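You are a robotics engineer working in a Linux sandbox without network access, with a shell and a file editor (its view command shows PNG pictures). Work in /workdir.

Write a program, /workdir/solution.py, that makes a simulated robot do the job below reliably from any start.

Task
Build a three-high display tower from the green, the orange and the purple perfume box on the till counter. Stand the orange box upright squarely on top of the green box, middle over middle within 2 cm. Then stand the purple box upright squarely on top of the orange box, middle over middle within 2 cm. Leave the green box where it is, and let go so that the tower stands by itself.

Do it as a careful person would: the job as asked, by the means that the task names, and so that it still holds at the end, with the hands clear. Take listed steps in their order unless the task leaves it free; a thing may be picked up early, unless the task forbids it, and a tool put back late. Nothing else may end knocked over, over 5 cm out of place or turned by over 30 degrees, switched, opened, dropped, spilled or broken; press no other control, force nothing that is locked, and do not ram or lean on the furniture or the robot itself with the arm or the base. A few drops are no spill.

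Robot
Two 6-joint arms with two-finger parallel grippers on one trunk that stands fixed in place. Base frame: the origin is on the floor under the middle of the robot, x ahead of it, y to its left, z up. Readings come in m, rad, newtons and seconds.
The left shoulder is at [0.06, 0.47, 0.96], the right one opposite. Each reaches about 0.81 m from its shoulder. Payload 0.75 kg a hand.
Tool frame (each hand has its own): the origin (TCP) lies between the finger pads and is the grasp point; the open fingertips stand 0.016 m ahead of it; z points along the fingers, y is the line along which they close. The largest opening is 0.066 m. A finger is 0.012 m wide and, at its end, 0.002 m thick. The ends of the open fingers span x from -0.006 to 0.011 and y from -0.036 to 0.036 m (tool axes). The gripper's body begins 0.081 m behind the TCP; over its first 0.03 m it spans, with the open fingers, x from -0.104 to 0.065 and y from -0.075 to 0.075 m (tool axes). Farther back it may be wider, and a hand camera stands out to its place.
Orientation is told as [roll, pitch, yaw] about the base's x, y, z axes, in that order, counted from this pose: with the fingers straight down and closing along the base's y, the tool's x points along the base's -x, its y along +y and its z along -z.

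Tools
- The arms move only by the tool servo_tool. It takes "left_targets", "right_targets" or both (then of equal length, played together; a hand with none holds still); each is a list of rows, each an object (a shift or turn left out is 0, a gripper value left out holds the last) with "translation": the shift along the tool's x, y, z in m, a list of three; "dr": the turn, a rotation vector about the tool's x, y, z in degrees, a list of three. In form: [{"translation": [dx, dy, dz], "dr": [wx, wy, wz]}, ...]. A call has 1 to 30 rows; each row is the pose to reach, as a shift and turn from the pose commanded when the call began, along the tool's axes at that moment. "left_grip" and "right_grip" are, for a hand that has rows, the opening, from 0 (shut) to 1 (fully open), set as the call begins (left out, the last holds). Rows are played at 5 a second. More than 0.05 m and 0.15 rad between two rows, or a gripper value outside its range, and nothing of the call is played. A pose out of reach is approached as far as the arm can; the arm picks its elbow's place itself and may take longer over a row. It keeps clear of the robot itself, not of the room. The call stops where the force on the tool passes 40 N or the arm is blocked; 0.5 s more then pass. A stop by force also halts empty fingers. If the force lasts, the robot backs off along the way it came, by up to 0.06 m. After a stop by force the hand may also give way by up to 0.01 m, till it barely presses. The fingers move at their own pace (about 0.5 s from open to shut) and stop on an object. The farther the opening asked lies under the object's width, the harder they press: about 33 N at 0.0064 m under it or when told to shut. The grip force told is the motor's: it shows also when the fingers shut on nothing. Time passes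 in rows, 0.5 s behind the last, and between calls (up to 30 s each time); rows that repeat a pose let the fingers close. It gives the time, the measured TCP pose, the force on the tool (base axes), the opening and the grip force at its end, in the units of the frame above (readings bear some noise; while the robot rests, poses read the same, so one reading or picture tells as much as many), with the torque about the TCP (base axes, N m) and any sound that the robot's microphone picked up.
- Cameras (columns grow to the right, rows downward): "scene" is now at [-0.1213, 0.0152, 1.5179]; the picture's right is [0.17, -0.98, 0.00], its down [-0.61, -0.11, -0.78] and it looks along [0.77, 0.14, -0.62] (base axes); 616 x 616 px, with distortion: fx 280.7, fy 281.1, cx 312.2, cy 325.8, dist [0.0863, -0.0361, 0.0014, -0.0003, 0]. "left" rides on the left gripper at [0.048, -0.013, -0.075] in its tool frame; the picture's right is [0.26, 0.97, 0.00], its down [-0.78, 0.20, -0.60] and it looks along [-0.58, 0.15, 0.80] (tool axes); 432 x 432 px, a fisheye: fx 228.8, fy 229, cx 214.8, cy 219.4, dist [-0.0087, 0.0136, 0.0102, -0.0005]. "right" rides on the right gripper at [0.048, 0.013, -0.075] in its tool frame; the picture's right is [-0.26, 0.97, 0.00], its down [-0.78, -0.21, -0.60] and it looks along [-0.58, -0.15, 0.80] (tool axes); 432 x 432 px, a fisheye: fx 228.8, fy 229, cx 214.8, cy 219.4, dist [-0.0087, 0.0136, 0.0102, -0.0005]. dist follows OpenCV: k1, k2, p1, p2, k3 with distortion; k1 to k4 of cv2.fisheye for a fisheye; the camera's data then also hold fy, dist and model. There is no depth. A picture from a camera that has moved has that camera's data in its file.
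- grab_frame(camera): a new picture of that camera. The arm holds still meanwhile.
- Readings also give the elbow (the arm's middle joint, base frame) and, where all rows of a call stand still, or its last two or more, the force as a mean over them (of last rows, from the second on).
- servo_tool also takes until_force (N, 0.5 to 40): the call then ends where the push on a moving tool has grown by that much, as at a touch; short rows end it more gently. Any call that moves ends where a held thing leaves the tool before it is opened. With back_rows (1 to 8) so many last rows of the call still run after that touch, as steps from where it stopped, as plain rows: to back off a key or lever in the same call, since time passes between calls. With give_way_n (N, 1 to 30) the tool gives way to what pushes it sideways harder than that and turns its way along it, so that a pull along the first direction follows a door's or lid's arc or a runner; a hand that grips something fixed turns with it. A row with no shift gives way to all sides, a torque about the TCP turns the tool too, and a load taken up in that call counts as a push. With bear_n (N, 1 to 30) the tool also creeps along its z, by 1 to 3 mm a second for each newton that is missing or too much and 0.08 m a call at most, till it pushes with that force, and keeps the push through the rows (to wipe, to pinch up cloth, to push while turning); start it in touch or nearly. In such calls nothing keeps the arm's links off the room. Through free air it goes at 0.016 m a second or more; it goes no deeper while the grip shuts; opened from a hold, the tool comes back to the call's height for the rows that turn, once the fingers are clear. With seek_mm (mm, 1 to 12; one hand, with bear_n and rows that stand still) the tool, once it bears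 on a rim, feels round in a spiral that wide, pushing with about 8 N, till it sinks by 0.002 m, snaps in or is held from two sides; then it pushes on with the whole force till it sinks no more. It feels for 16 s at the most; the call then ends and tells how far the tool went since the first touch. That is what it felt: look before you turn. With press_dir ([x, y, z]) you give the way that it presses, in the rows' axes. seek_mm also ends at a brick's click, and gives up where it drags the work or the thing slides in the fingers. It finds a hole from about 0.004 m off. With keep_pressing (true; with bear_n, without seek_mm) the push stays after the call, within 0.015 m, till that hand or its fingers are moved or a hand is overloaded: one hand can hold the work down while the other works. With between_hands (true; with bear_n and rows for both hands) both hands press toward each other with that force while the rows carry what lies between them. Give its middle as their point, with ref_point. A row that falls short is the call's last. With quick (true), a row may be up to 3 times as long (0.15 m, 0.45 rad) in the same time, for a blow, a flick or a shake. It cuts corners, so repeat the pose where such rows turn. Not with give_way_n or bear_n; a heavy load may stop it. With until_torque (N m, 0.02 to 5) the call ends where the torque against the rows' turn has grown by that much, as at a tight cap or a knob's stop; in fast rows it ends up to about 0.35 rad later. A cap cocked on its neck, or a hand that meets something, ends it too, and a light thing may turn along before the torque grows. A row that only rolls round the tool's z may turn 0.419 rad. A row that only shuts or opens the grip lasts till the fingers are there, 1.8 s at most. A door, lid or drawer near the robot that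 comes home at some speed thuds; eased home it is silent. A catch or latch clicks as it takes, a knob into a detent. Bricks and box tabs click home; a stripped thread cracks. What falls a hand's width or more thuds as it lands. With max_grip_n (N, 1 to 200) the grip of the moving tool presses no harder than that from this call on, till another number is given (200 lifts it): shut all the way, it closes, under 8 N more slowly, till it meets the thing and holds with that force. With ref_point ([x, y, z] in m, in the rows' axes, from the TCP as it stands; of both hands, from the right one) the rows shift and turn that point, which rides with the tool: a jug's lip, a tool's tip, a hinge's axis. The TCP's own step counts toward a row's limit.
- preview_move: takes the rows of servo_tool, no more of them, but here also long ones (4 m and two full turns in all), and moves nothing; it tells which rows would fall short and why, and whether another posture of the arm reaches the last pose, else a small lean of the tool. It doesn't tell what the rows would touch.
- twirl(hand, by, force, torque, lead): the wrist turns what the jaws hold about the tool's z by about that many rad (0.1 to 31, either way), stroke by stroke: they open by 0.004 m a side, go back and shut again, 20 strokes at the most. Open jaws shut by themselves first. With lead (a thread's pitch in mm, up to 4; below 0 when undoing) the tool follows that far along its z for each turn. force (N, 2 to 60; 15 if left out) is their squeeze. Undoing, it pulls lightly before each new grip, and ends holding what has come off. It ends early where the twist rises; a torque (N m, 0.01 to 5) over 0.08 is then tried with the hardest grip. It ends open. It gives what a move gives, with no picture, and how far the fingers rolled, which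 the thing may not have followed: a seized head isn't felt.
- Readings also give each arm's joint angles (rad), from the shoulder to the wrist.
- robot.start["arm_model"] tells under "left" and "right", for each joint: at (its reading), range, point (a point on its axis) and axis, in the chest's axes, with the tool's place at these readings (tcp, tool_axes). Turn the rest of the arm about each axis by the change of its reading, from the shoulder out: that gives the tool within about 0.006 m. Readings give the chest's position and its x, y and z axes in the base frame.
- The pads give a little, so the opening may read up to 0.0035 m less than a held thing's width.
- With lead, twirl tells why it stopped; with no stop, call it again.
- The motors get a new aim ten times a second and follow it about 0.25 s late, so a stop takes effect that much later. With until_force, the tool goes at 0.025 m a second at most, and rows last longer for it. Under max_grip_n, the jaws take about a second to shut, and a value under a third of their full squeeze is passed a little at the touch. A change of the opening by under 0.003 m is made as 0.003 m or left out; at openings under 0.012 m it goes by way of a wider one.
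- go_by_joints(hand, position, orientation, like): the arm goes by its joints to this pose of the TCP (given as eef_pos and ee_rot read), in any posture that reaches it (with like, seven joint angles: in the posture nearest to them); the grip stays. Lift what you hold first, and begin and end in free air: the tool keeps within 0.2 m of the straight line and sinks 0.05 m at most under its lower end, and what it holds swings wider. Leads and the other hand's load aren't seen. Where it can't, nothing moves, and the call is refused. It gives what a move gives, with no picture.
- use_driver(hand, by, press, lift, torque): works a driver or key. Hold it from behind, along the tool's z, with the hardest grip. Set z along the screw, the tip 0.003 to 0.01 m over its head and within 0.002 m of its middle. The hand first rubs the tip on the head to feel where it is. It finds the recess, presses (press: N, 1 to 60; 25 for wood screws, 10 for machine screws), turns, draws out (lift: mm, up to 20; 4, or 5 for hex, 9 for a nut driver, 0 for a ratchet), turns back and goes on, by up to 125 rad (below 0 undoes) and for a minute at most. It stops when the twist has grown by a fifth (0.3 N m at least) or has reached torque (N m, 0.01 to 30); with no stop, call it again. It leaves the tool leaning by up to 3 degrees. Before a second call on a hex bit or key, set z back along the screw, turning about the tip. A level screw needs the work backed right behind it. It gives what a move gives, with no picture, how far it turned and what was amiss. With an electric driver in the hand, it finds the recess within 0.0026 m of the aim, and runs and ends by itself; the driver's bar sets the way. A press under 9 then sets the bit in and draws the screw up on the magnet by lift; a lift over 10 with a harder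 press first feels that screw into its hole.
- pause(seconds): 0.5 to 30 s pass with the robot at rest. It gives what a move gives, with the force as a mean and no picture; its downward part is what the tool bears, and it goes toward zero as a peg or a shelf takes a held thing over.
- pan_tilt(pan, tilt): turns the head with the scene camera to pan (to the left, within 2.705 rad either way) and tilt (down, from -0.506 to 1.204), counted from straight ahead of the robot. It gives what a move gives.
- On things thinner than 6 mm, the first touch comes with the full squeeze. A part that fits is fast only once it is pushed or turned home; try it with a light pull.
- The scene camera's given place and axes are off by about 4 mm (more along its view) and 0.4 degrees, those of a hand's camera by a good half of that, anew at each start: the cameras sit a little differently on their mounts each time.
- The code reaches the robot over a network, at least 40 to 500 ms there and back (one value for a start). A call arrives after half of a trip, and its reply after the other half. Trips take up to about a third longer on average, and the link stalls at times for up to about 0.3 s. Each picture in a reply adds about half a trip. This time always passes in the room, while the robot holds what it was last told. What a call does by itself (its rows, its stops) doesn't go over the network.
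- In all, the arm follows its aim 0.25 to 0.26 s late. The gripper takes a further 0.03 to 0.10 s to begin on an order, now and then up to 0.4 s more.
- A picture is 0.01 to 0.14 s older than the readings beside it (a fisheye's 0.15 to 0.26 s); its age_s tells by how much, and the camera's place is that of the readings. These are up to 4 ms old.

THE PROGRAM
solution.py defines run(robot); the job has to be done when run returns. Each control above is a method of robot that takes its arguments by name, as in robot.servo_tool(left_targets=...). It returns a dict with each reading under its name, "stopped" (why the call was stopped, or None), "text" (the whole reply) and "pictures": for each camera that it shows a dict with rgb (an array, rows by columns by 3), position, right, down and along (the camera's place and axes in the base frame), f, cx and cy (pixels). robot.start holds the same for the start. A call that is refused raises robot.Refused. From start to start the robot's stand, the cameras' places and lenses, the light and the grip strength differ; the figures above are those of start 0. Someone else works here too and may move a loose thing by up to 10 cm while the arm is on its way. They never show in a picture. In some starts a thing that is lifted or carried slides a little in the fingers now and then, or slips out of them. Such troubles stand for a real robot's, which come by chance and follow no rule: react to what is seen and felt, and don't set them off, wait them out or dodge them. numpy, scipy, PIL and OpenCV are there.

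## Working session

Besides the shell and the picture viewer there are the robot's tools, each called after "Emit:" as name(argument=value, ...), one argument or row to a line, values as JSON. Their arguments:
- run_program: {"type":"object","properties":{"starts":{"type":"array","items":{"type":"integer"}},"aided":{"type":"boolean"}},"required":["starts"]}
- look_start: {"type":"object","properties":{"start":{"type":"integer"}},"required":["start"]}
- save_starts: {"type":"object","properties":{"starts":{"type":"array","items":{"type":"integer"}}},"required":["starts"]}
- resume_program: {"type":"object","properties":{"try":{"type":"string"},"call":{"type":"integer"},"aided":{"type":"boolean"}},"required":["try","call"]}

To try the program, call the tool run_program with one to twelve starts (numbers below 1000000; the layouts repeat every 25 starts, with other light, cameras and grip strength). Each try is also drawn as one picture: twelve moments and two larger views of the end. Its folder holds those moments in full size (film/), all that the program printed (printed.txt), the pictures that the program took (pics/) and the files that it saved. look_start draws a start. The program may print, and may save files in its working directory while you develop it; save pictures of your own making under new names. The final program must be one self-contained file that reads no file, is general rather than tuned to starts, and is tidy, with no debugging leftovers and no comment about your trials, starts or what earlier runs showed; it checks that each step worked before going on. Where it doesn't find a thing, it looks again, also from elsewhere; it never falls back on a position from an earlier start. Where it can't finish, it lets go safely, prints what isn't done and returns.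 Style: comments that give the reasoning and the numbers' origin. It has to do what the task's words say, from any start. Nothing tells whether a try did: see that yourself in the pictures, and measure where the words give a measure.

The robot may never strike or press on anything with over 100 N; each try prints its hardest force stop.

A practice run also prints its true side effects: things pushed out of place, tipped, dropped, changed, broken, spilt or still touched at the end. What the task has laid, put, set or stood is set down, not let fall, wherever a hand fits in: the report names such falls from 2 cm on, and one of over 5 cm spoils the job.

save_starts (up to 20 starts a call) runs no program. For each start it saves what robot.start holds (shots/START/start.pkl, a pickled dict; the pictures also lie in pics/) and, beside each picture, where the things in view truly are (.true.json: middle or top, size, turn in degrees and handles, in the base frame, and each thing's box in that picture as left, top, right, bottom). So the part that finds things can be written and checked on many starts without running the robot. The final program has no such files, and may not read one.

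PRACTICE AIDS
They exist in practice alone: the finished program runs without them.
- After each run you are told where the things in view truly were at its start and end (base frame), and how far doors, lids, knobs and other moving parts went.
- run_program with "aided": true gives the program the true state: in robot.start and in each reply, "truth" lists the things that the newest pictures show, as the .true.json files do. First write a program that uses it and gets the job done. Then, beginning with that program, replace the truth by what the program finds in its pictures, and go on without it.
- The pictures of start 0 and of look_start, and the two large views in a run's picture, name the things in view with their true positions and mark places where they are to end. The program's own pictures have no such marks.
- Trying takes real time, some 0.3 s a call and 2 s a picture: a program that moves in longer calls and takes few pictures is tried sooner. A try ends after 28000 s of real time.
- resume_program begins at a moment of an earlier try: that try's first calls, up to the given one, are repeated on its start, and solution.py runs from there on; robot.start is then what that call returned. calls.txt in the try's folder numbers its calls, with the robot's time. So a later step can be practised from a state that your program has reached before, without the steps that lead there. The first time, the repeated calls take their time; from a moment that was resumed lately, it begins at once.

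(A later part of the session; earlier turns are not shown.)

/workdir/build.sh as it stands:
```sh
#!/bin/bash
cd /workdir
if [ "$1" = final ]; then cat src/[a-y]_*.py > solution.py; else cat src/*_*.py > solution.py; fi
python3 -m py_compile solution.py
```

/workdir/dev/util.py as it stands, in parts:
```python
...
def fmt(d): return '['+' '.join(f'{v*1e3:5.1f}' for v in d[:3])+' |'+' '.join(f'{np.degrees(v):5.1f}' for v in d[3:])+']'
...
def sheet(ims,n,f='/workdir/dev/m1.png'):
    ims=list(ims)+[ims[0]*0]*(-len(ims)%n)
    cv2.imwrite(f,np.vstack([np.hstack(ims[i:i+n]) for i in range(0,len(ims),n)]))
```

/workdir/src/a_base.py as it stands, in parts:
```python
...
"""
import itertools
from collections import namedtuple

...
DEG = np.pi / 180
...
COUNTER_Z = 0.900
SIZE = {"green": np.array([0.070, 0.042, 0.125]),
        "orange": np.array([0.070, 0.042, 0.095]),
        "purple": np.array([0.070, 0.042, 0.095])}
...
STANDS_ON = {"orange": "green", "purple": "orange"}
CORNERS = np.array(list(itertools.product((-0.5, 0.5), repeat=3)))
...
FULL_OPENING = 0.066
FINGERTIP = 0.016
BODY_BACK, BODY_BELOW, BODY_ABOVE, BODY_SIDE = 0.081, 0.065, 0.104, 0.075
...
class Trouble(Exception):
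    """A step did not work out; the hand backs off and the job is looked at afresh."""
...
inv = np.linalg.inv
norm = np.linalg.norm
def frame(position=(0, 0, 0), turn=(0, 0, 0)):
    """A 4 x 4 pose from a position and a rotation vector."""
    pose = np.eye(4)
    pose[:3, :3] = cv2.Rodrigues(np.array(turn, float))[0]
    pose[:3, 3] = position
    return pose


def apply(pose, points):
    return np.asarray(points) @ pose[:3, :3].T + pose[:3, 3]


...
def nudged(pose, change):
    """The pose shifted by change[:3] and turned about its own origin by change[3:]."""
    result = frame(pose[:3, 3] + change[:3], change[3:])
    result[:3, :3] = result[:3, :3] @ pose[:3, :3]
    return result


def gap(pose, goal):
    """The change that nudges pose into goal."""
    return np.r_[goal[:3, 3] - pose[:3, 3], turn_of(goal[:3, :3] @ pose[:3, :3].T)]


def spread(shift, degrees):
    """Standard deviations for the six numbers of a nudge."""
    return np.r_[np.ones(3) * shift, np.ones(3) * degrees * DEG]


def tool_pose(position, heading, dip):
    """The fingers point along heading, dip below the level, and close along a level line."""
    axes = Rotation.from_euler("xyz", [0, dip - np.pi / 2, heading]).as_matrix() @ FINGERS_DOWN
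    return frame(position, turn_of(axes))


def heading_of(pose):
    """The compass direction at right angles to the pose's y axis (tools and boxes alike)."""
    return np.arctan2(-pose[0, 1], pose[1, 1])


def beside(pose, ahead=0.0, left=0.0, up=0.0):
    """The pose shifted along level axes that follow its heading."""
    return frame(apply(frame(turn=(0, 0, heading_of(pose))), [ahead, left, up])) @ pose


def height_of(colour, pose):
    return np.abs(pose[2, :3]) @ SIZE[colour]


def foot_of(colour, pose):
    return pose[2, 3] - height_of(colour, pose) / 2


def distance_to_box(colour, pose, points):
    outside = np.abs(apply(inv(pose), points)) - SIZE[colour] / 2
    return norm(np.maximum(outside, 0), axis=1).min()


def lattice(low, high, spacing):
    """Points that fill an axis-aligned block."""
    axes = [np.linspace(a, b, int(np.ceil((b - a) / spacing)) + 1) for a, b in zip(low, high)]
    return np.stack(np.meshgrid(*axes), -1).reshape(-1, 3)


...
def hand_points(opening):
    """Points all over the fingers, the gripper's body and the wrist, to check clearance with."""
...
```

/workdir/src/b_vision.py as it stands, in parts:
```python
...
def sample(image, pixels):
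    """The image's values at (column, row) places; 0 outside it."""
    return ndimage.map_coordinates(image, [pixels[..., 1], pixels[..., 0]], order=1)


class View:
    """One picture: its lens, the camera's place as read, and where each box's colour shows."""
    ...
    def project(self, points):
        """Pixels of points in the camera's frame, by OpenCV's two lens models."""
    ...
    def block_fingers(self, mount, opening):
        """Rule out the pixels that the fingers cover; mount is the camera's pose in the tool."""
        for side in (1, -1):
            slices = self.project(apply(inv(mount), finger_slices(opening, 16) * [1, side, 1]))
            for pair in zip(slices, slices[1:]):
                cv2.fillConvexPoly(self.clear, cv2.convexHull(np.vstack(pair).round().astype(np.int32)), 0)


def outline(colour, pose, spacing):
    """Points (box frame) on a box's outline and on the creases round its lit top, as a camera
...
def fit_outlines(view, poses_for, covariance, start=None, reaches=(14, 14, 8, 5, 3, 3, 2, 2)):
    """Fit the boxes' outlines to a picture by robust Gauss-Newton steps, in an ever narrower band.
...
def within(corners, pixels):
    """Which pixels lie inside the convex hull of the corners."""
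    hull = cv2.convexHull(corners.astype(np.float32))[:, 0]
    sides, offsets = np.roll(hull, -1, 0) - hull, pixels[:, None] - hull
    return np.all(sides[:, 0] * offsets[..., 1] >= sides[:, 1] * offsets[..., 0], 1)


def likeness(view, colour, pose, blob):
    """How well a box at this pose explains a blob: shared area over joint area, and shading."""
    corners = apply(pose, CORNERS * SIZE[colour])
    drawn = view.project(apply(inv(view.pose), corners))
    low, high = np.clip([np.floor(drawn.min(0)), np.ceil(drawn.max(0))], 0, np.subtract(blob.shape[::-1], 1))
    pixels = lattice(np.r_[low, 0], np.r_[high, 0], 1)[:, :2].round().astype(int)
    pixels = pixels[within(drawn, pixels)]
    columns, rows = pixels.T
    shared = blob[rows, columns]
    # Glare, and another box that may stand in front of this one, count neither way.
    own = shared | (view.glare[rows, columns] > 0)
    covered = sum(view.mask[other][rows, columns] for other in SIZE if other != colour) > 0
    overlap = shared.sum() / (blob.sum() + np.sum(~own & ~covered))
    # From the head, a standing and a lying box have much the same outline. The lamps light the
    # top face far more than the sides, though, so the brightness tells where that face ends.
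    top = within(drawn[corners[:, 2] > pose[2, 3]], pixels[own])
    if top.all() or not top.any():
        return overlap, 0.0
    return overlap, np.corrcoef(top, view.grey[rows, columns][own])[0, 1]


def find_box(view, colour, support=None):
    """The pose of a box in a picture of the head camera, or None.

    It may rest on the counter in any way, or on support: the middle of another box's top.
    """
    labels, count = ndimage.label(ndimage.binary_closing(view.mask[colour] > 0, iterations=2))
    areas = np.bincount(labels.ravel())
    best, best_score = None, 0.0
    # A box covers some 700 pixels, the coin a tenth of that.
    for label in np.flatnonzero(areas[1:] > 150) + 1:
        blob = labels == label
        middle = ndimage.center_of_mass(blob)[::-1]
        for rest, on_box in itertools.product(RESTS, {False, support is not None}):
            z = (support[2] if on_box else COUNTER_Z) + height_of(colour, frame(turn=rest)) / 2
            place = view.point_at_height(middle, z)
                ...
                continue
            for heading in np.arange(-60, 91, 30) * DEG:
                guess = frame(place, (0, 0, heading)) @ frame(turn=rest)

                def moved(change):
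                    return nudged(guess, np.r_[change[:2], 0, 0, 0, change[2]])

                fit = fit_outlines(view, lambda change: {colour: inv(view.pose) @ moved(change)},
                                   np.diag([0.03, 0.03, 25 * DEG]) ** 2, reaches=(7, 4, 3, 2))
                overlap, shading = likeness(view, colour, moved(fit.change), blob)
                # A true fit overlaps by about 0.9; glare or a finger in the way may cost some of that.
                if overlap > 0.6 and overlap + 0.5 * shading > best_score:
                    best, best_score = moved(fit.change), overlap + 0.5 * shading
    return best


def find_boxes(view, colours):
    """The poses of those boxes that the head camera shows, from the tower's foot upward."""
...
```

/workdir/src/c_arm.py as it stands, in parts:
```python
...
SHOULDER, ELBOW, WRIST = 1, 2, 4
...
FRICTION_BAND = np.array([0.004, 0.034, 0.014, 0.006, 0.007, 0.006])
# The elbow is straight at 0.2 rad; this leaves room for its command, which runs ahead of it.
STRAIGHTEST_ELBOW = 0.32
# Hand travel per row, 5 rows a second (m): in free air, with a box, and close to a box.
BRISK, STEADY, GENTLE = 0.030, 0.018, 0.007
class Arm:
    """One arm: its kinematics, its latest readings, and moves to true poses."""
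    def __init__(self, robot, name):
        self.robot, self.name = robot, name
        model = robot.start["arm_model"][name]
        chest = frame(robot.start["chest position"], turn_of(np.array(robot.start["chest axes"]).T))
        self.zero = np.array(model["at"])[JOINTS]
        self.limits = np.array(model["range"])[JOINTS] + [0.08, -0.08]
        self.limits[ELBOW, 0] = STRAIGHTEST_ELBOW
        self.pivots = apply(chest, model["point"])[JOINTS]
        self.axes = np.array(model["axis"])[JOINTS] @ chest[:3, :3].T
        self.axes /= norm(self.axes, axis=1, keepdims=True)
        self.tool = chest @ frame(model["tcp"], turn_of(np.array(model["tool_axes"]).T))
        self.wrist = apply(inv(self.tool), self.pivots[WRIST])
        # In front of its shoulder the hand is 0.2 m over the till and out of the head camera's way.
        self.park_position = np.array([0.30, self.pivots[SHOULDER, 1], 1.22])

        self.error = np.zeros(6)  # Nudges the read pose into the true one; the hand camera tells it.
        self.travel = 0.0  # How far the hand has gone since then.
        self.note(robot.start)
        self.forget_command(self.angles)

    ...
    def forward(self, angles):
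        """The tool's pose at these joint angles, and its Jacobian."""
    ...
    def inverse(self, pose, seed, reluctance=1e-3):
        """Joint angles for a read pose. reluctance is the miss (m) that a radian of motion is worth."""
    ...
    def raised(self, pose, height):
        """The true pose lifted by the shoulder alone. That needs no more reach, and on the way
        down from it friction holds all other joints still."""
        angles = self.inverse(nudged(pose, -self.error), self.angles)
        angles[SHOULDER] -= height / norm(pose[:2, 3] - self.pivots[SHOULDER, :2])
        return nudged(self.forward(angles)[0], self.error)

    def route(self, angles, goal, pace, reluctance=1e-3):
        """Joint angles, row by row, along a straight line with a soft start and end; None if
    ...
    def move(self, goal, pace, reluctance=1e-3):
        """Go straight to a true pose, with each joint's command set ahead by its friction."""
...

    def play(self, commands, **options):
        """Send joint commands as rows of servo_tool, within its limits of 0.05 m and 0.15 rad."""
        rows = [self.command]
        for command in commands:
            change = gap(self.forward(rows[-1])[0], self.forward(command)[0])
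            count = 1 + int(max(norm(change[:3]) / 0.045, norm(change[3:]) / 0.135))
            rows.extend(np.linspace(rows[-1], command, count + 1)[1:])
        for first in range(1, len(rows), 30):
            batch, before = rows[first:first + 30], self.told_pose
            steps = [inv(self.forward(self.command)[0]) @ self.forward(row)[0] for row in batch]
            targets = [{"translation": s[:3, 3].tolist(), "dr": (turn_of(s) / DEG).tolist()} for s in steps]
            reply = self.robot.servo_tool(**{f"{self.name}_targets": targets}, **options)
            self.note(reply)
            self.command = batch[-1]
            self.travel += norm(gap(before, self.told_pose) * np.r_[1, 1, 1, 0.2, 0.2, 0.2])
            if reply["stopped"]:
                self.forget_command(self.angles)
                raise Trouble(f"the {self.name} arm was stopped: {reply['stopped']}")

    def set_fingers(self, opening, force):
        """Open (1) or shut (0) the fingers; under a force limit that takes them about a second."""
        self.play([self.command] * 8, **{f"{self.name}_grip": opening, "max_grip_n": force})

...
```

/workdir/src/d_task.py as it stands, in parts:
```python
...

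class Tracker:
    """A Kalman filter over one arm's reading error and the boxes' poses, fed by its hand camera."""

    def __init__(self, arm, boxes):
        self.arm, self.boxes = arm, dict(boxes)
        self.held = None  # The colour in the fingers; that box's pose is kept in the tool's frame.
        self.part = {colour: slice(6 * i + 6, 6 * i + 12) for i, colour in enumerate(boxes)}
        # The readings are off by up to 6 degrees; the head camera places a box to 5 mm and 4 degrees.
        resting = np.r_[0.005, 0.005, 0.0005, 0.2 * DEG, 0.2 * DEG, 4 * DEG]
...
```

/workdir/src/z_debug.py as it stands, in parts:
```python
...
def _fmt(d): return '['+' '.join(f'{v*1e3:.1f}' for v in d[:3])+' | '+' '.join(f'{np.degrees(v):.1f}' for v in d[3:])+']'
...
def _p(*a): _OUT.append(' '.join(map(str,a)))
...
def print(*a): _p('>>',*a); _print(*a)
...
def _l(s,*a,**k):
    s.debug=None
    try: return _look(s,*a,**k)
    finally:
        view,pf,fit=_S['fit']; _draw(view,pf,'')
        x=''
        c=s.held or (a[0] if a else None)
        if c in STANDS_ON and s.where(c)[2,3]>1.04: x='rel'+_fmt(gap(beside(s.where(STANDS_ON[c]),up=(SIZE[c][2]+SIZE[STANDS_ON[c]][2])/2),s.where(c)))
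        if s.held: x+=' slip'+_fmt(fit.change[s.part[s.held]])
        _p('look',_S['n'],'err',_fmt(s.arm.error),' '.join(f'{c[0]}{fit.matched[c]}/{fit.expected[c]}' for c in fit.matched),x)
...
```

View /workdir/dev/m1.png

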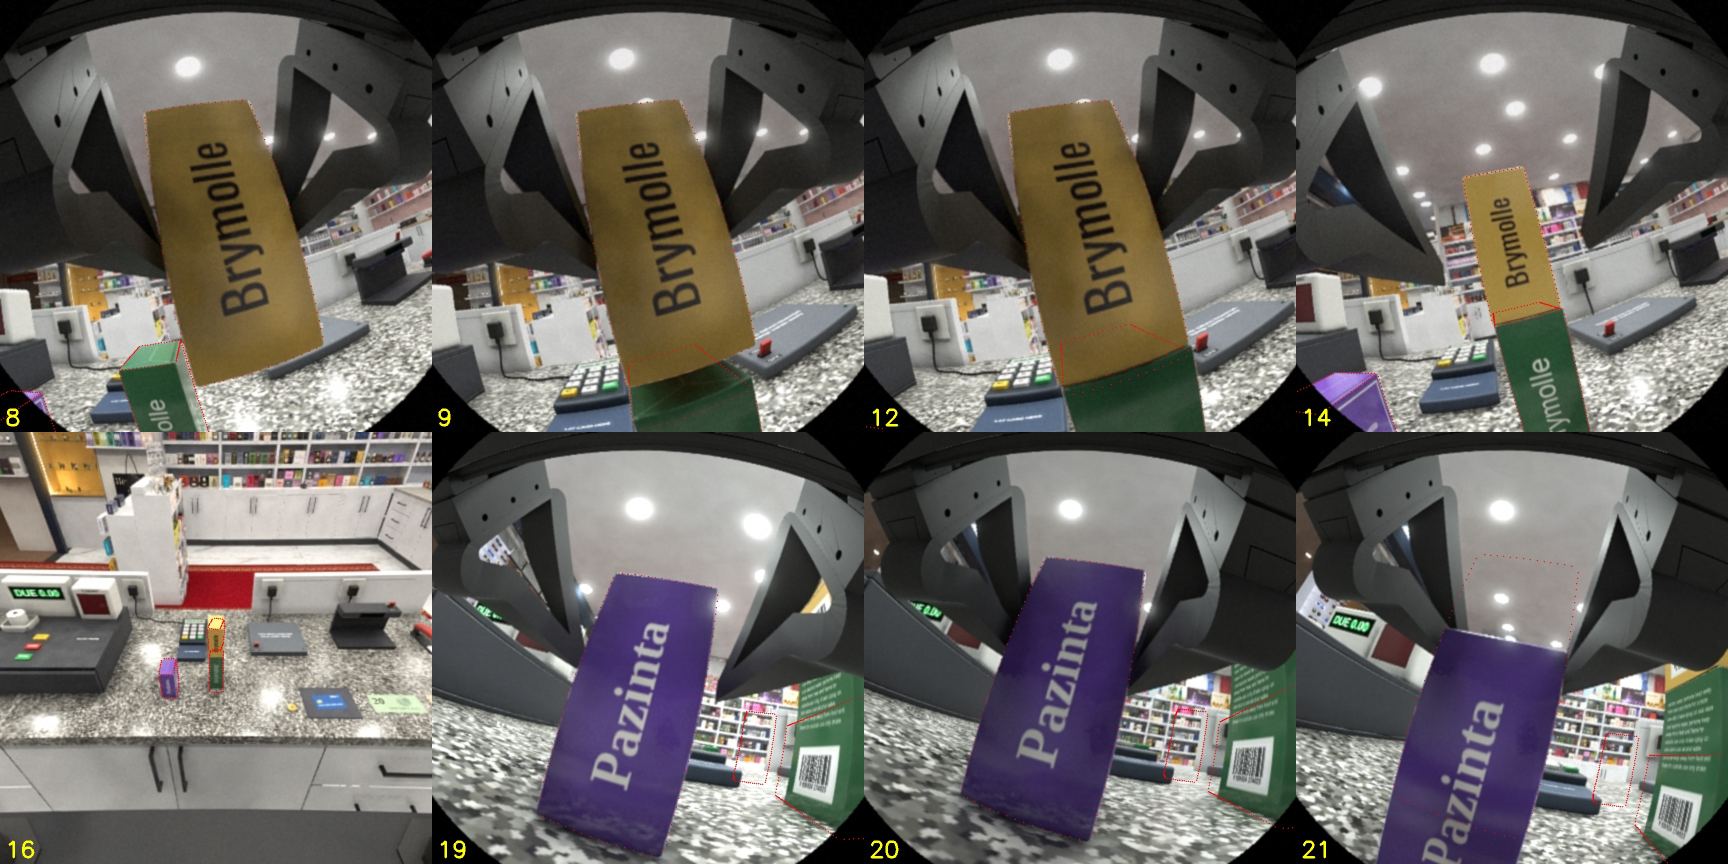

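```bash
cd /workdir; python3 - <<'E'
s=open('src/b_vision.py').read()
a=s.index('def likeness('); b=s.index('def find_box(')
s=s[:a]+'''def likeness(view, colour, pose, blob):
    """How well a box at this pose explains a blob: shared area over joint area, and shading."""
    corners = apply(pose, CORNERS * SIZE[colour])
    drawn = view.project(apply(inv(view.pose), corners))
    low, high = np.clip([np.floor(drawn.min(0)), np.ceil(drawn.max(0))], 0, np.subtract(blob.shape[::-1], 1))
    pixels = lattice(np.r_[low, 0], np.r_[high, 0], 1)[:, :2].round().astype(int)
    pixels = pixels[within(drawn, pixels)]
    columns, rows = pixels.T
    shared = blob[rows, columns]
    # Glare, and another box that covers part of this one, count neither way.
    own = shared | (view.glare[rows, columns] > 0)
    covered = view.clear[rows, columns] == 0
    overlap = shared.sum() / (blob.sum() + np.sum(~own & ~covered))
    # From the head, a standing and a lying box have much the same outline. The top face tells them
    # apart: the lamps light it far more than the sides, unless another box stands on it.
    top = within(drawn[corners[:, 2] > pose[2, 3]], pixels)
    known = own | (top & covered)
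    if not shared.any() or top[known].all() or not top[known].any():
        return overlap, 0.0
    grey = view.grey[rows, columns]
    lit = np.where(top & covered & ~own, 2 * np.median(grey[shared]), grey)
    return overlap, np.corrcoef(top[known], lit[known])[0, 1]


'''+s[b:]
s=s.replace('''    labels, count = ndimage.label(ndimage.binary_closing(view.mask[colour] > 0, iterations=2))
''','''    view = copy.copy(view)
    view.clear = view.clear * (sum(view.mask[other] for other in SIZE if other != colour) == 0)
    labels, _ = ndimage.label(ndimage.binary_closing(view.mask[colour] > 0, iterations=2))
''').replace("reaches=(7, 4, 3, 2)","reaches=(12, 7, 4, 3, 2)")
s+='''def bare_counter(view, boxes):
    """A map of the head camera's pixels that show bare granite: grey, and speckled at least half
    as much as the granite beside the boxes."""
    speckle = cv2.blur(np.abs(view.grey - cv2.medianBlur(view.grey, 5)), (5, 5)) / (cv2.blur(view.grey, (5, 5)) + 60)
    ring = [[pose[0, 3] + 0.07 * np.cos(a), pose[1, 3] + 0.07 * np.sin(a), COUNTER_Z]
            for pose in boxes.values() for a in np.linspace(70, 290, 12) * DEG]
    usual = np.median(sample(speckle, view.project(apply(inv(view.pose), ring))))
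    return ((speckle > 0.5 * usual) & (cv2.blur(view.saturation, (3, 3)) < 0.12)).astype(np.float32)


'''
open('src/b_vision.py','w').write(s)
s=open('src/a_base.py').read()
s=s.replace("import itertools\n","import copy\nimport itertools\n")
open('src/a_base.py','w').write(s)
s=open('src/c_arm.py').read()
s=s.replace('''        self.limits[ELBOW, 0] = STRAIGHTEST_ELBOW
''','''        self.limits[[ELBOW, WRIST], 0] = STRAIGHTEST_ELBOW, STRAIGHTEST_WRIST
''').replace('''# The elbow is straight at 0.2 rad; this leaves room for its command, which runs ahead of it.
STRAIGHTEST_ELBOW = 0.32
''','''# The elbow is straight at 0.2 rad and the wrist at 0; past that the arm would change its posture.
STRAIGHTEST_ELBOW, STRAIGHTEST_WRIST = 0.32, 0.2
''')
open('src/c_arm.py','w').write(s)
E
cat > src/d_track.py <<'E'
# ---------------------------------------------------------------------- tracking from the hand

class Tracker:
    """A Kalman filter over one arm's reading error and the boxes' poses, fed by its hand camera."""

    def __init__(self, arm, boxes):
        self.arm, self.boxes = arm, dict(boxes)
        self.held = None  # The colour in the fingers; that box's pose is kept in the tool's frame.
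        self.part = {colour: slice(6 * i + 6, 6 * i + 12) for i, colour in enumerate(boxes)}
        # The readings are off by up to 6 degrees; the head camera places a box to 5 mm and 4 degrees.
        resting = np.r_[0.005, 0.005, 0.0005, 0.2 * DEG, 0.2 * DEG, 4 * DEG]
        self.covariance = np.diag(np.r_[spread(0.015, 4), np.tile(resting, len(boxes))] ** 2)
        self.first_look = True

    def where(self, colour):
        return self.arm.pose @ self.boxes[colour] if colour == self.held else self.boxes[colour]

    def all_boxes(self):
        return {colour: self.where(colour) for colour in self.boxes}

    def hold(self, colour):
        """Let a box ride with the tool from now on, or with None leave the held one where it is."""
        changed = colour or self.held
        pose = self.where(changed)
        self.boxes[changed] = inv(self.arm.pose) @ pose if colour else pose
        self.held = colour
        # A box shifts a little as the fingers shut or open.
        part = self.part[changed]
        self.covariance[part, :] = self.covariance[:, part] = 0
        self.covariance[part, part] = np.diag(spread(0.004, 3) ** 2)

    def look(self):
        """Take a picture and update all poses. Returns, for each box in view, the share of its
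        outline that was found. If nothing fits, nothing is changed."""
        arm = self.arm
        view = View(arm.robot.grab_frame(camera=arm.name)["pictures"][arm.name])
        mount, hand = inv(arm.told_pose) @ view.pose, arm.pose
        view.block_fingers(mount, arm.opening)

        def poses_for(change):
            world = inv(nudged(hand, change[:6]) @ mount)
            return {colour: (inv(mount) if colour == self.held else world) @ nudged(pose, change[self.part[colour]])
                    for colour, pose in self.boxes.items()}

        # The reading error drifts by some 3 mm and 0.6 degrees in 0.1 m. Boxes at rest stay put.
        drift = [spread(0.0007 + 0.02 * arm.travel, 0.2 + 6 * arm.travel)]
        drift += [spread(0.005, 5) if colour == self.held else np.r_[3e-4, 3e-4, 1e-5, 1e-4, 1e-4, 0.2 * DEG]
                  for colour in self.boxes]
        covariance = self.covariance + np.diag(np.concatenate(drift) ** 2)
        if self.held:
            self.follow_slide(view, mount)
        start = self.rough_turn(view, poses_for) if self.first_look else None
        fit = fit_outlines(view, poses_for, covariance, start)
        shares = {colour: fit.matched[colour] / count for colour, count in fit.expected.items() if count >= 20}

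        # A box that is not where it was must not pull at the others.
        astray = [colour for colour, share in shares.items() if share < WELL_SEEN]
        if astray:
            for colour in astray:
                view.mask[colour] = np.zeros_like(view.clear)
            fit = fit_outlines(view, poses_for, covariance, start)
        if len(astray) < len(shares):
            arm.error = gap(arm.forward(arm.angles)[0], nudged(hand, fit.change[:6]))
            self.boxes = {colour: nudged(pose, fit.change[self.part[colour]]) for colour, pose in self.boxes.items()}
            self.covariance, self.first_look, arm.travel = fit.covariance, False, 0.0
        return shares

    def rough_turn(self, view, poses_for):
        """The turn of the hand that lays the boxes best over their colours: at the first look
        they can be farther off than the search for edges goes."""
        inner = lattice([-0.45] * 3, [0.45] * 3, 0.3)
        reward = {colour: view.mask[colour] - 0.3 * view.clear for colour in self.boxes}

        def hits(change):
            return sum(sample(reward[colour], view.project(apply(pose, inner * SIZE[colour]))).sum()
                       for colour, pose in poses_for(change).items())

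        turns = lattice((-12, -12, 0), (12, 12, 0), 3) * DEG @ self.arm.pose[:3, :3].T
        return max((np.r_[0, 0, 0, turn, np.zeros(6 * len(self.boxes))] for turn in turns), key=hits)

    def follow_slide(self, view, mount):
        """If the held box has left its outline, search for it farther down and swung round the pads."""
        colour, best_share = self.held, 0.0
        before, down = self.boxes[colour], -self.arm.pose[2, :3]
        for drop, swing in itertools.product((0, 0.012, 0.024, 0.036, 0.048), (0, -12, 12, -24)):
            guess = frame(turn=(0, -swing * DEG, 0)) @ frame(drop * down) @ before
            fit = fit_outlines(view, lambda change: {colour: inv(mount) @ nudged(guess, change)},
                               np.diag([0.008, 0.002, 0.008, 2 * DEG, 8 * DEG, 2 * DEG]) ** 2)
            share = fit.matched[colour] / max(fit.expected[colour], 30)
            if share > best_share:
                self.boxes[colour], best_share = nudged(guess, fit.change), share
            if share > 0.85:
                break
        if best_share < WELL_SEEN:
            self.boxes[colour] = before

    def confirm(self, *colours):
        """Look, and insist that these boxes are seen where they should be."""
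        shares = self.look()
        for colour in colours:
            if shares.get(colour, 0) < WELL_SEEN:
                raise Trouble(f"the hand camera does not show the {colour} box where it should be")
        return shares


E
sed -i 's/^class Tracker:/# A box that is where it is thought to be shows 70 to 100 % of its outline, a moved one under half.\nWELL_SEEN = 0.6\n\n\nclass Tracker:/' src/d_track.py
rm src/d_task.py
cat > src/e_plan.py <<'E'
# ---------------------------------------------------------------------------------- planning

LONGEST_STRETCH = 0.600  # 4 mm short of what the straightest elbow gives.
LIFT = 0.020  # Clears the flat things on the counter.
HOVER = 0.025  # A carried box passes this far over its seat; the arm may stray by 10 mm.

# A grip: the fingers' dip below the level, how far behind the box's near face the pads sit, and
# the hand's heading from the box's. A few degrees of skew do no harm and gain reach.
Grip = namedtuple("Grip", "dip depth skew")
# spot is a pose on the counter, or None for the tower; twist is the box's heading there from the
# lower box's. The box comes to the tower from the given side (1 is left), along the counter or high.
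Plan = namedtuple("Plan", "arm colour grip spot twist side high")


def grasp_pose(colour, box, grip):
    """The tool's pose on an upright box. Held low, the box leaves the hand camera a view of what
    is under it; the gripper's body stays 14 mm above the box's foot."""
    height = max(0.050, 0.014 + BODY_BELOW * np.cos(grip.dip) - BODY_BACK * np.sin(grip.dip))
    pads = beside(box, ahead=grip.depth - SIZE[colour][0] / 2, up=height - SIZE[colour][2] / 2)
    return tool_pose(pads[:3, 3], heading_of(box) + grip.skew, grip.dip)


def standoff_pose(grasp, grip):
    """Short of the grasp, with the fingertips 22 mm before the box, or above it if they point down."""
    if grip.dip > 45 * DEG:
        return grasp @ frame((0, 0, -0.09))
    return beside(grasp, ahead=-(grip.depth + FINGERTIP + 0.022), up=0.012)


def lookout_pose(arm, box, grasp):
    """Above the boxes' tops and far enough back for the hand camera to see the whole box. If
    that is out of reach, the hand swings round the box toward its own shoulder."""
    swings = np.array([0, 10, -10, 20, -20, 30, -30, 45, -45]) * DEG
    poses = [beside(tool_pose(box[:3, 3], heading_of(grasp) + swing, 35 * DEG), ahead=-0.13, up=0.12)
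             for swing in swings]
    return next((pose for pose in poses if arm.stretch(pose) < 0.58), min(poses, key=arm.stretch))


def seat_pose(colour, boxes, spot, twist):
    """Where the box is to stand."""
    if spot is not None:
        return spot
    lower = STANDS_ON[colour]
    rise = (SIZE[lower][2] + SIZE[colour][2]) / 2
    return frame(boxes[lower][:3, 3] + [0, 0, rise], (0, 0, heading_of(boxes[lower]) + twist))


def carry_poses(plan, boxes, lifted, goal):
    """The two stops between the lifted pose and the hover over goal. For the tower the second is
    before and beside it, where the hand camera sees past the held box."""
    front = beside(goal, up=HOVER)
    if plan.spot is None:
        front = beside(front, ahead=-0.095, left=0.06 * plan.side)
    if not plan.high:
        return beside(front, up=lifted[2, 3] - front[2, 3]), front
    tallest = max(foot_of(c, pose) + height_of(c, pose) for c, pose in boxes.items() if c != plan.colour)
    seat = foot_of(plan.colour, seat_pose(plan.colour, boxes, plan.spot, plan.twist))
    front = beside(front, up=max(0, tallest - seat))
    return beside(lifted, up=front[2, 3] - lifted[2, 3]), front


def clearance(arm, angles, poses, points, obstacles):
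    """The least distance between the obstacles and points on the tool on the way through the
    poses (-1 if the arm cannot go it), and the angles at its end."""
    least = np.inf
    for goal in poses:
        path = arm.route(angles, goal, BRISK)
        if path is None:
            return -1, angles
        for angles in path:
            swept = apply(nudged(arm.forward(angles)[0], arm.error), points)
            least = min([least] + [distance_to_box(colour, pose, swept) for colour, pose in obstacles.items()])
    return least, angles


def plan_clearance(plan, boxes):
    """The least clearance that the hand and its load have all through a plan."""
    arm, colour, box = plan.arm, plan.colour, boxes[plan.colour]
    others = {c: pose for c, pose in boxes.items() if c != colour}
    grasp = grasp_pose(colour, box, plan.grip)
    goal = seat_pose(colour, boxes, plan.spot, plan.twist) @ inv(box) @ grasp
    lifted = beside(grasp, up=LIFT)
    empty = hand_points(FULL_OPENING)
    load = apply(inv(grasp) @ box, lattice(-SIZE[colour] / 2, SIZE[colour] / 2, 0.02))
    loaded = np.vstack([hand_points(SIZE[colour][1]), load])
    legs = [([lookout_pose(arm, box, grasp), standoff_pose(grasp, plan.grip)], empty, boxes),
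            ([grasp, lifted], empty, others),
            ([*carry_poses(plan, boxes, lifted, goal), beside(goal, up=HOVER)], loaded, others),
            ([goal, standoff_pose(goal, plan.grip)], empty, others)]
    least, angles = np.inf, arm.angles
    for leg in legs:
        distance, angles = clearance(arm, angles, *leg)
        least = min(least, distance)
        if least <= 0:
            break
    return least


def strain(arm, pose):
    """A cost that grows over the last 25 mm of the arm's reach, or as the hand turns to face the robot."""
    stretch, heading = arm.stretch(pose), abs(heading_of(pose))
    if stretch > LONGEST_STRETCH or heading > 120 * DEG:
        return np.inf
    return (max(0, stretch - 0.575) / 0.012) ** 2 + heading


def grips_for(arm, colour, box):
    """The grips within an arm's reach, each with its cost and the tool's pose in the box's frame.
    The best one dips by 25 degrees and holds the box near its middle, where its weight has no lever."""
    options = []
    for dip, depth, skew, end in itertools.product((10, 15, 20, 25, 35, 55, 75), (0.028, 0.022, 0.016),
                                                   (0, 3, -3, 6, -6), (0, 180)):
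        grip = Grip(dip * DEG, depth, (skew + end) * DEG)
        grasp = grasp_pose(colour, box, grip)
        cost = strain(arm, grasp) + abs(dip - 25) / 10 + (0.028 - depth) / 0.010 + abs(skew) / 4
        if np.isfinite(cost):
            options.append((cost, grip, inv(box) @ grasp))
    return options


def clearest_plan(options, boxes):
    """The cheapest of the (cost, plan) options with 12 mm of clearance, else the clearest with 4 mm."""
    fallback, fallback_clearance, tried = None, 0.004, set()
    for _, plan in sorted(options, key=lambda option: option[0]):
        # Plans that differ only in the grip's details would fail alike.
        kind = (plan.arm, plan.grip.dip, plan.grip.skew > np.pi / 2, id(plan.spot), plan.side, plan.high)
        if kind in tried:
            continue
        tried.add(kind)
        distance = plan_clearance(plan, boxes)
        if distance > 0.012:
            return plan
        if distance > fallback_clearance:
            fallback, fallback_clearance = plan, distance
        if len(tried) == 40:
            break
    return fallback


def tower_options(arms, boxes, colour, twists):
    """All (cost, plan) within reach that put a box on the tower, with one of these twists (degrees)."""
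    box, options = boxes[colour], []
    for arm in arms:
        for (cost, grip, hold), twist, end in itertools.product(grips_for(arm, colour, box), twists, (0, 180)):
            seat = seat_pose(colour, boxes, None, (twist + end) * DEG)
            total = cost + strain(arm, seat @ hold) + abs(twist) / 1.5
            if np.isfinite(total):
                near = 1 if (inv(seat) @ box)[1, 3] * np.cos(grip.skew) > 0 else -1
                options += [(total + 0.5 * high + (side != near), Plan(arm, colour, grip, None, (twist + end) * DEG, side, high))
                            for side in (1, -1) for high in (False, True)]
    return options


def free_spots(view, boxes, colour):
    """Poses for a box on bare counter that leave room for the hand beside the other boxes."""
    bare = bare_counter(view, boxes)
    patch = lattice((-0.05, -0.04, 0), (0.05, 0.04, 0), 0.01)
    spots = []
    for place in lattice((0.30, -0.30, COUNTER_Z), (0.57, 0.30, COUNTER_Z), 0.03):
        apart = all(norm(place[:2] - pose[:2, 3]) > 0.11 for c, pose in boxes.items() if c != colour)
        if apart and sample(bare, view.project(apply(inv(view.pose), place + patch))).mean() > 0.9:
            spots.append(frame(place + [0, 0, SIZE[colour][2] / 2]))
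    return spots


def counter_options(arms, boxes, colour, spots):
    """All (cost, plan) within reach that stand a box on one of the spots, the first ones preferred."""
    options = []
    for arm in arms:
        for (cost, grip, hold), (rank, spot) in itertools.product(grips_for(arm, colour, boxes[colour]), enumerate(spots)):
            seat = spot @ frame(turn=(0, 0, np.pi)) if grip.skew > np.pi / 2 else spot
            total = cost + strain(arm, seat @ hold) + 0.3 * rank
            if np.isfinite(total):
                options += [(total + high, Plan(arm, colour, grip, seat, 0, 0, high)) for high in (False, True)]
    return options


def plan_move(arms, view, boxes, colour):
    """A plan that puts a box squarely on the tower. If no arm reaches both places, one that brings
    it to a spot from where an arm does. Failing that, one that sets it askew."""
    square = (0, 2, -2)
    plan = clearest_plan(tower_options(arms, boxes, colour, square), boxes)
    if plan is None:
        # Both arms reach farthest toward each other close to the robot's middle line.
        spots = sorted(free_spots(view, boxes, colour), key=lambda spot: abs(spot[1, 3]) + 0.5 * spot[0, 3])
        good = (spot for spot in spots[:24:2] if tower_options(arms, {**boxes, colour: spot}, colour, square))
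        plan = clearest_plan(counter_options(arms, boxes, colour, list(itertools.islice(good, 6))), boxes)
    if plan is None:
        plan = clearest_plan(tower_options(arms, boxes, colour, (5, -5, 10, -10, 20, -20, 30, -30)), boxes)
    return plan


E
cat > src/f_task.py <<'E'
# ---------------------------------------------------------------------------- handling a box

GRIP_FORCE = 20  # N; holds a box with its weight 2 cm off the pads, and does not dent the card.


def settle(arm, goal, along, across, degrees):
    """Work off what friction has left of a move, to the tolerances given (across: also in height)."""
    for _ in range(4):
        miss = gap(arm.pose, goal)
        ahead, left, up = apply(frame(turn=(0, 0, -heading_of(goal))), miss[:3])
        if abs(ahead) < along and abs(left) < across and abs(up) < along and norm(miss[3:]) < degrees * DEG:
            return
        arm.move(goal, GENTLE, reluctance=0.04)


def has_box(arm, colour):
    """Whether the fingers stand at the box's width; the pads give by up to 3.5 mm."""
    return abs(arm.opening - SIZE[colour][1]) < 0.005


def check_hold(tracker, *others):
    """Make sure that the box is still well in the fingers, and note how it sits there now."""
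    colour = tracker.held
    if not has_box(tracker.arm, colour):
        raise Trouble(f"the {colour} box has left the fingers")
    shares = tracker.confirm(colour, *others)
    # A pad is 12 mm wide and has to stay wholly on the card.
    pads = inv(tracker.boxes[colour])[:3, 3]
    if np.any((SIZE[colour] / 2 - np.abs(pads))[[0, 2]] < [0.006, 0.015]):
        raise Trouble(f"the {colour} box has slid too far in the fingers")
    return shares


def pick_up(tracker, plan):
    """Close in on the box in two steps, with a look after each, then grip and lift it."""
    arm, colour = plan.arm, plan.colour

    def grasp():
        return grasp_pose(colour, tracker.where(colour), plan.grip)

    arm.move(standoff_pose(grasp(), plan.grip), STEADY)
    tracker.confirm(colour)
    # The open fingers leave 12 mm on each side of the box.
    settle(arm, standoff_pose(grasp(), plan.grip), along=0.008, across=0.003, degrees=2)
    arm.move(grasp(), GENTLE)
    tracker.confirm(colour)
    settle(arm, grasp(), along=0.004, across=0.002, degrees=1.5)
    arm.set_fingers(0, GRIP_FORCE)
    if not has_box(arm, colour):
        raise Trouble(f"the fingers did not close on the {colour} box")
    tracker.hold(colour)
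    arm.move(arm.raised(arm.pose, LIFT + 0.005), GENTLE)
    check_hold(tracker)


def carry(tracker, plan):
    """Bring the held box to the last stop before its seat, looking at it and the tower at each stop."""
    arm, colour = plan.arm, plan.colour
    lifted = arm.pose
    for stop in (0, 1):
        boxes = tracker.all_boxes()
        goal = seat_pose(colour, boxes, plan.spot, plan.twist) @ inv(tracker.boxes[colour])
        arm.move(carry_poses(plan, boxes, lifted, goal)[stop], STEADY)
        check_hold(tracker, *([STANDS_ON[colour]] if plan.spot is None and stop else []))


def touch_down(tracker, seat):
    """Lower the box by the shoulder until the arm stops following. The soft joints press with
    only about half a newton per millimetre, which the force reading would never show."""
    arm, colour = tracker.arm, tracker.held
    lever = norm(arm.pose[:2, 3] - arm.pivots[SHOULDER, :2])
    for _ in range(16):
        height = foot_of(colour, tracker.where(colour)) - foot_of(colour, seat())
        before, step = arm.pose[2, 3], np.clip(height + 0.001, 0.005, 0.012)
        arm.lower_shoulder(step / lever)
        sunk = before - arm.pose[2, 3]
        if sunk < step - 0.003:
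            # Friction can hold the arm back as well, so the picture has to agree.
            seen = tracker.look().get(colour, 0) >= WELL_SEEN
            if foot_of(colour, tracker.where(colour)) - foot_of(colour, seat()) < 0.004 or (not seen and sunk < 0.001):
                return
        if not has_box(arm, colour):
            raise Trouble(f"the {colour} box has left the fingers")


def set_down(tracker, seat):
    """Stand the held box at the pose seat(), which sharpens with each look, and open the fingers."""
    arm, colour = tracker.arm, tracker.held

    def over_seat(height):
        return arm.raised(seat() @ inv(tracker.boxes[colour]), height)

    # If the arm or the box has sunk on the way, regain the height before crossing the seat's edge.
    short = foot_of(colour, seat()) + HOVER - foot_of(colour, tracker.where(colour))
    if short > 0.008:
        arm.move(arm.raised(arm.pose, short), GENTLE)
    arm.move(over_seat(HOVER), STEADY)
    check_hold(tracker)
    arm.move(over_seat(0.010), GENTLE, reluctance=0.04)
    check_hold(tracker)
    settle(arm, over_seat(0.008), along=0.006, across=0.003, degrees=1.5)
    miss = gap(seat(), tracker.where(colour))
    # Half of the 2 cm allowed; a box that leans by less than 6 degrees rocks back onto its foot.
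    if norm(miss[:2]) > 0.010 or norm(miss[3:5]) > 6 * DEG:
        raise Trouble(f"the {colour} box cannot be brought over its seat in this grip")
    touch_down(tracker, seat)
    arm.set_fingers(1, GRIP_FORCE)
    tracker.hold(None)


def withdraw(tracker, grip):
    """Draw the open fingers straight back from whatever is between them, then park the arm."""
    arm = tracker.arm
    arm.move(standoff_pose(arm.pose, grip), GENTLE)
    park = tool_pose(arm.park_position, 0, np.pi / 2)
    ways = [[beside(arm.pose, ahead=-back, up=max(0, z - arm.pose[2, 3])), park]
            for back, z in ((0.07, 1.10), (0.12, 1.10), (0.07, 1.20), (0.07, 1.03), (0.0, 1.20), (0.0, 1.10))]
    points, boxes = hand_points(FULL_OPENING), tracker.all_boxes()
    way = max(ways, key=lambda poses: min(0.025, clearance(arm, arm.angles, poses, points, boxes)[0]))
    arm.move(way[0], STEADY)
    arm.move(way[1], BRISK)
    arm.park()


def put_back(tracker, origin):
    """After trouble, get the box out of the fingers safely: stand it where it was taken from."""
    arm, colour = tracker.arm, tracker.held
    if colour and has_box(arm, colour):
        try:
            tracker.look()
            if foot_of(colour, tracker.where(colour)) > COUNTER_Z + 0.004:
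                arm.move(beside(origin @ inv(tracker.boxes[colour]), up=max(HOVER, tracker.where(colour)[2, 3] - origin[2, 3])), STEADY)
                set_down(tracker, lambda: origin)
        except Trouble as trouble:
            print(f"While putting the box back: {trouble}")
            if has_box(arm, colour):
                touch_down(tracker, lambda: origin)
    if arm.opening < FULL_OPENING - 0.003:
        arm.set_fingers(1, GRIP_FORCE)
    if tracker.held:
        tracker.hold(None)


def move_box(plan, boxes):
    """Carry out a plan. Whatever happens, the hand ends empty and parked."""
    arm, colour, box = plan.arm, plan.colour, boxes[plan.colour]
    tracker = Tracker(arm, boxes)
    try:
        arm.move(lookout_pose(arm, box, grasp_pose(colour, box, plan.grip)), BRISK)
        tracker.confirm(colour)
        if plan.spot is None:
            # With the reading error known, the reach can be judged to a few millimetres.
            boxes = tracker.all_boxes()
            twist = (plan.twist / DEG + 90) % 180 - 90
            plan = clearest_plan(tower_options([arm], boxes, colour, {0, 2, -2, 4, -4, twist}), boxes) or plan
        pick_up(tracker, plan)
        carry(tracker, plan)
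        set_down(tracker, lambda: seat_pose(colour, tracker.boxes, plan.spot, plan.twist))
    except Trouble as trouble:
        print(f"Starting over, as {trouble}.")
        put_back(tracker, box)
    withdraw(tracker, plan.grip)


# ----------------------------------------------------------------------------------- the job

def survey(robot):
    """Find all three boxes with the head camera, turning the head if one is missing."""
    for pan, tilt in ((0, 0.7), (0.4, 0.85), (-0.4, 0.85), (0.7, 0.5), (-0.7, 0.5)):
        robot.pan_tilt(pan=pan, tilt=tilt)
        view = View(robot.grab_frame(camera="scene")["pictures"]["scene"])
        boxes = find_boxes(view, SIZE)
        if len(boxes) == len(SIZE):
            break
    return view, boxes


def upright(pose):
    return pose[2, 2] > 0.9


def seated(colour, boxes):
    """Whether a box stands on its lower box. The head camera measures the offset to about 4 mm,
    so 14 mm keeps within the 2 cm allowed."""
    if colour not in boxes or STANDS_ON[colour] not in boxes:
        return False
    miss = gap(seat_pose(colour, boxes, None, 0), boxes[colour])
    return upright(boxes[colour]) and norm(miss[:2]) < 0.014 and abs(miss[2]) < 0.01


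def run(robot):
    arms = [Arm(robot, name) for name in ("left", "right")]
    for arm in arms:
        arm.park()
    for _ in range(10):
        view, boxes = survey(robot)
        left = [colour for colour in STANDS_ON if not seated(colour, boxes)]
        if not left:
            print("The tower stands.")
            return
        if len(boxes) < len(SIZE) or not all(map(upright, boxes.values())):
            break
        plan = plan_move(arms, view, boxes, left[0])
        if plan is None:
            break
        move_box(plan, boxes)
    print("Not done:", left)
E
cat >> src/z_debug.py <<'E'
_cp=clearest_plan
def clearest_plan(*a):
    p=_cp(*a)
    _p('plan',p and (p.arm.name,p.colour,round(p.grip.dip/DEG),p.grip.depth,round(p.grip.skew/DEG),None if p.spot is None else np.round(p.spot[:2,3],2),round(p.twist/DEG),p.side,p.high)); return p
_ls=Arm.lower_shoulder
def _l2(s,a):
    z=s.pose[2,3]; _ls(s,a); _p('  lower %.0f mrad sunk %.1f lead %.0f'%(a*1e3,(z-s.pose[2,3])*1e3,(s.command-s.angles)[1]*1e3),_S.get('last'))
Arm.lower_shoulder=_l2
E
python3 - <<'E'
s=open('src/c_arm.py').read()
s=s.replace('''    def play(self''','''    def lower_shoulder(self, angle):
        """Lower the shoulder alone, at about 15 mm a second at the hand."""
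        turn = np.eye(6)[SHOULDER]
        start = self.command + turn * (1 - self.way) * FRICTION_BAND / 2
        self.way[SHOULDER] = 1
        self.play([start + turn * part for part in np.linspace(0, angle, 2 + int(angle / 0.005))[1:]])

    def play(self''')
open('src/c_arm.py','w').write(s)
s=open('src/z_debug.py').read()
s=s.replace("x+=' slip'+_fmt(fit.change[s.part[s.held]])","x+=' pads'+str(np.round(inv(s.boxes[s.held])[:3,3]*1e3).astype(int))+' dip%.1f'%np.degrees(np.arcsin(-s.boxes[s.held][2,2]))")
open('src/z_debug.py','w').write(s)
E
./build.sh; cat > dev/t4.py <<'E'
from util import *
class R: pass
st,L=pickle.load(open(glob.glob('runs/006*/log.pkl')[0],'rb'))
v=View([r['pictures']['scene'] for n,k,r in L if 'scene' in r['pictures']][1])
print(*[c[0]+fmt(gap(np.eye(4),T)) for c,T in find_boxes(v,SIZE).items()],sep='\n')
ims=[]
for s in (0,1,2):
    r=R(); r.start=pickle.load(open(f'shots/{s}/start.pkl','rb'))
    arms=[Arm(r,n) for n in ('left','right')]
    for a in arms: a.angles=a.inverse(tool_pose(a.park_position,0,np.pi/2),a.angles)
    v=View(r.start['pictures']['scene']); B=find_boxes(v,SIZE)
    im=v.lens['rgb'][...,::-1].copy(); im[bare_counter(v,B)>0,0]=255
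    for sp in free_spots(v,B,'orange'): cv2.circle(im,tuple(v.project(apply(inv(v.pose),[*sp[:2,3],.9])).astype(int)),2,(0,0,255),-1)
    ims.append(im[230:500])
    for c in STANDS_ON:
        t=time.time(); p=plan_move(arms,v,B,c)
        print(s,p.arm.name,c,np.round(p.grip,3),p.spot,p.twist,p.side,p.high,plan_clearance(p,B),time.time()-t)
        B[c]=seat_pose(c,B,None,0)
sheet(ims,3)
E
python3 dev/t3.py | head -2; python3 dev/t4.py
```

```text
15 [  6.1   8.8   0.5 |  0.0   0.0   3.1] [  8.5   7.1   0.5 |  0.0   0.0  -3.0] [  5.1  11.8   0.5 |  0.0   0.0  13.1] 0.6
[  2.4   1.1   0.5 |  0.0   0.0   0.5] [ 10.7   7.7   0.5 |  0.0   0.0   2.8] 1.065523624420166
g[537.1  11.2 962.5 |  0.0   0.0  -1.2]
o[532.2  11.8 1072.5 |  0.0   0.0  -1.4]
p[493.9 151.2 947.5 |  0.0   0.0   2.3]
0 right orange [0.349 0.028 0.   ] None 0.0 -1 False 0.02271713062547902 0.1618804931640625
0 left purple [ 0.175  0.028 -0.052] None 0.0 1 False 0.02314842468644217 0.1673600673675537
1 left orange [ 0.349  0.028 -0.105] None 0.0 -1 False 0.022884928602884297 0.17607378959655762
1 left purple [0.349 0.028 0.   ] None 0.0 1 False 0.022717176867438085 0.16342520713806152
2 right orange [0.436 0.028 0.   ] None 0.0 -1 False 0.02265167646506173 0.15315890312194824
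2 right purple [0.436 0.028 0.052] None 0.0 1 False 0.022617779897736966 0.18537378311157227
```

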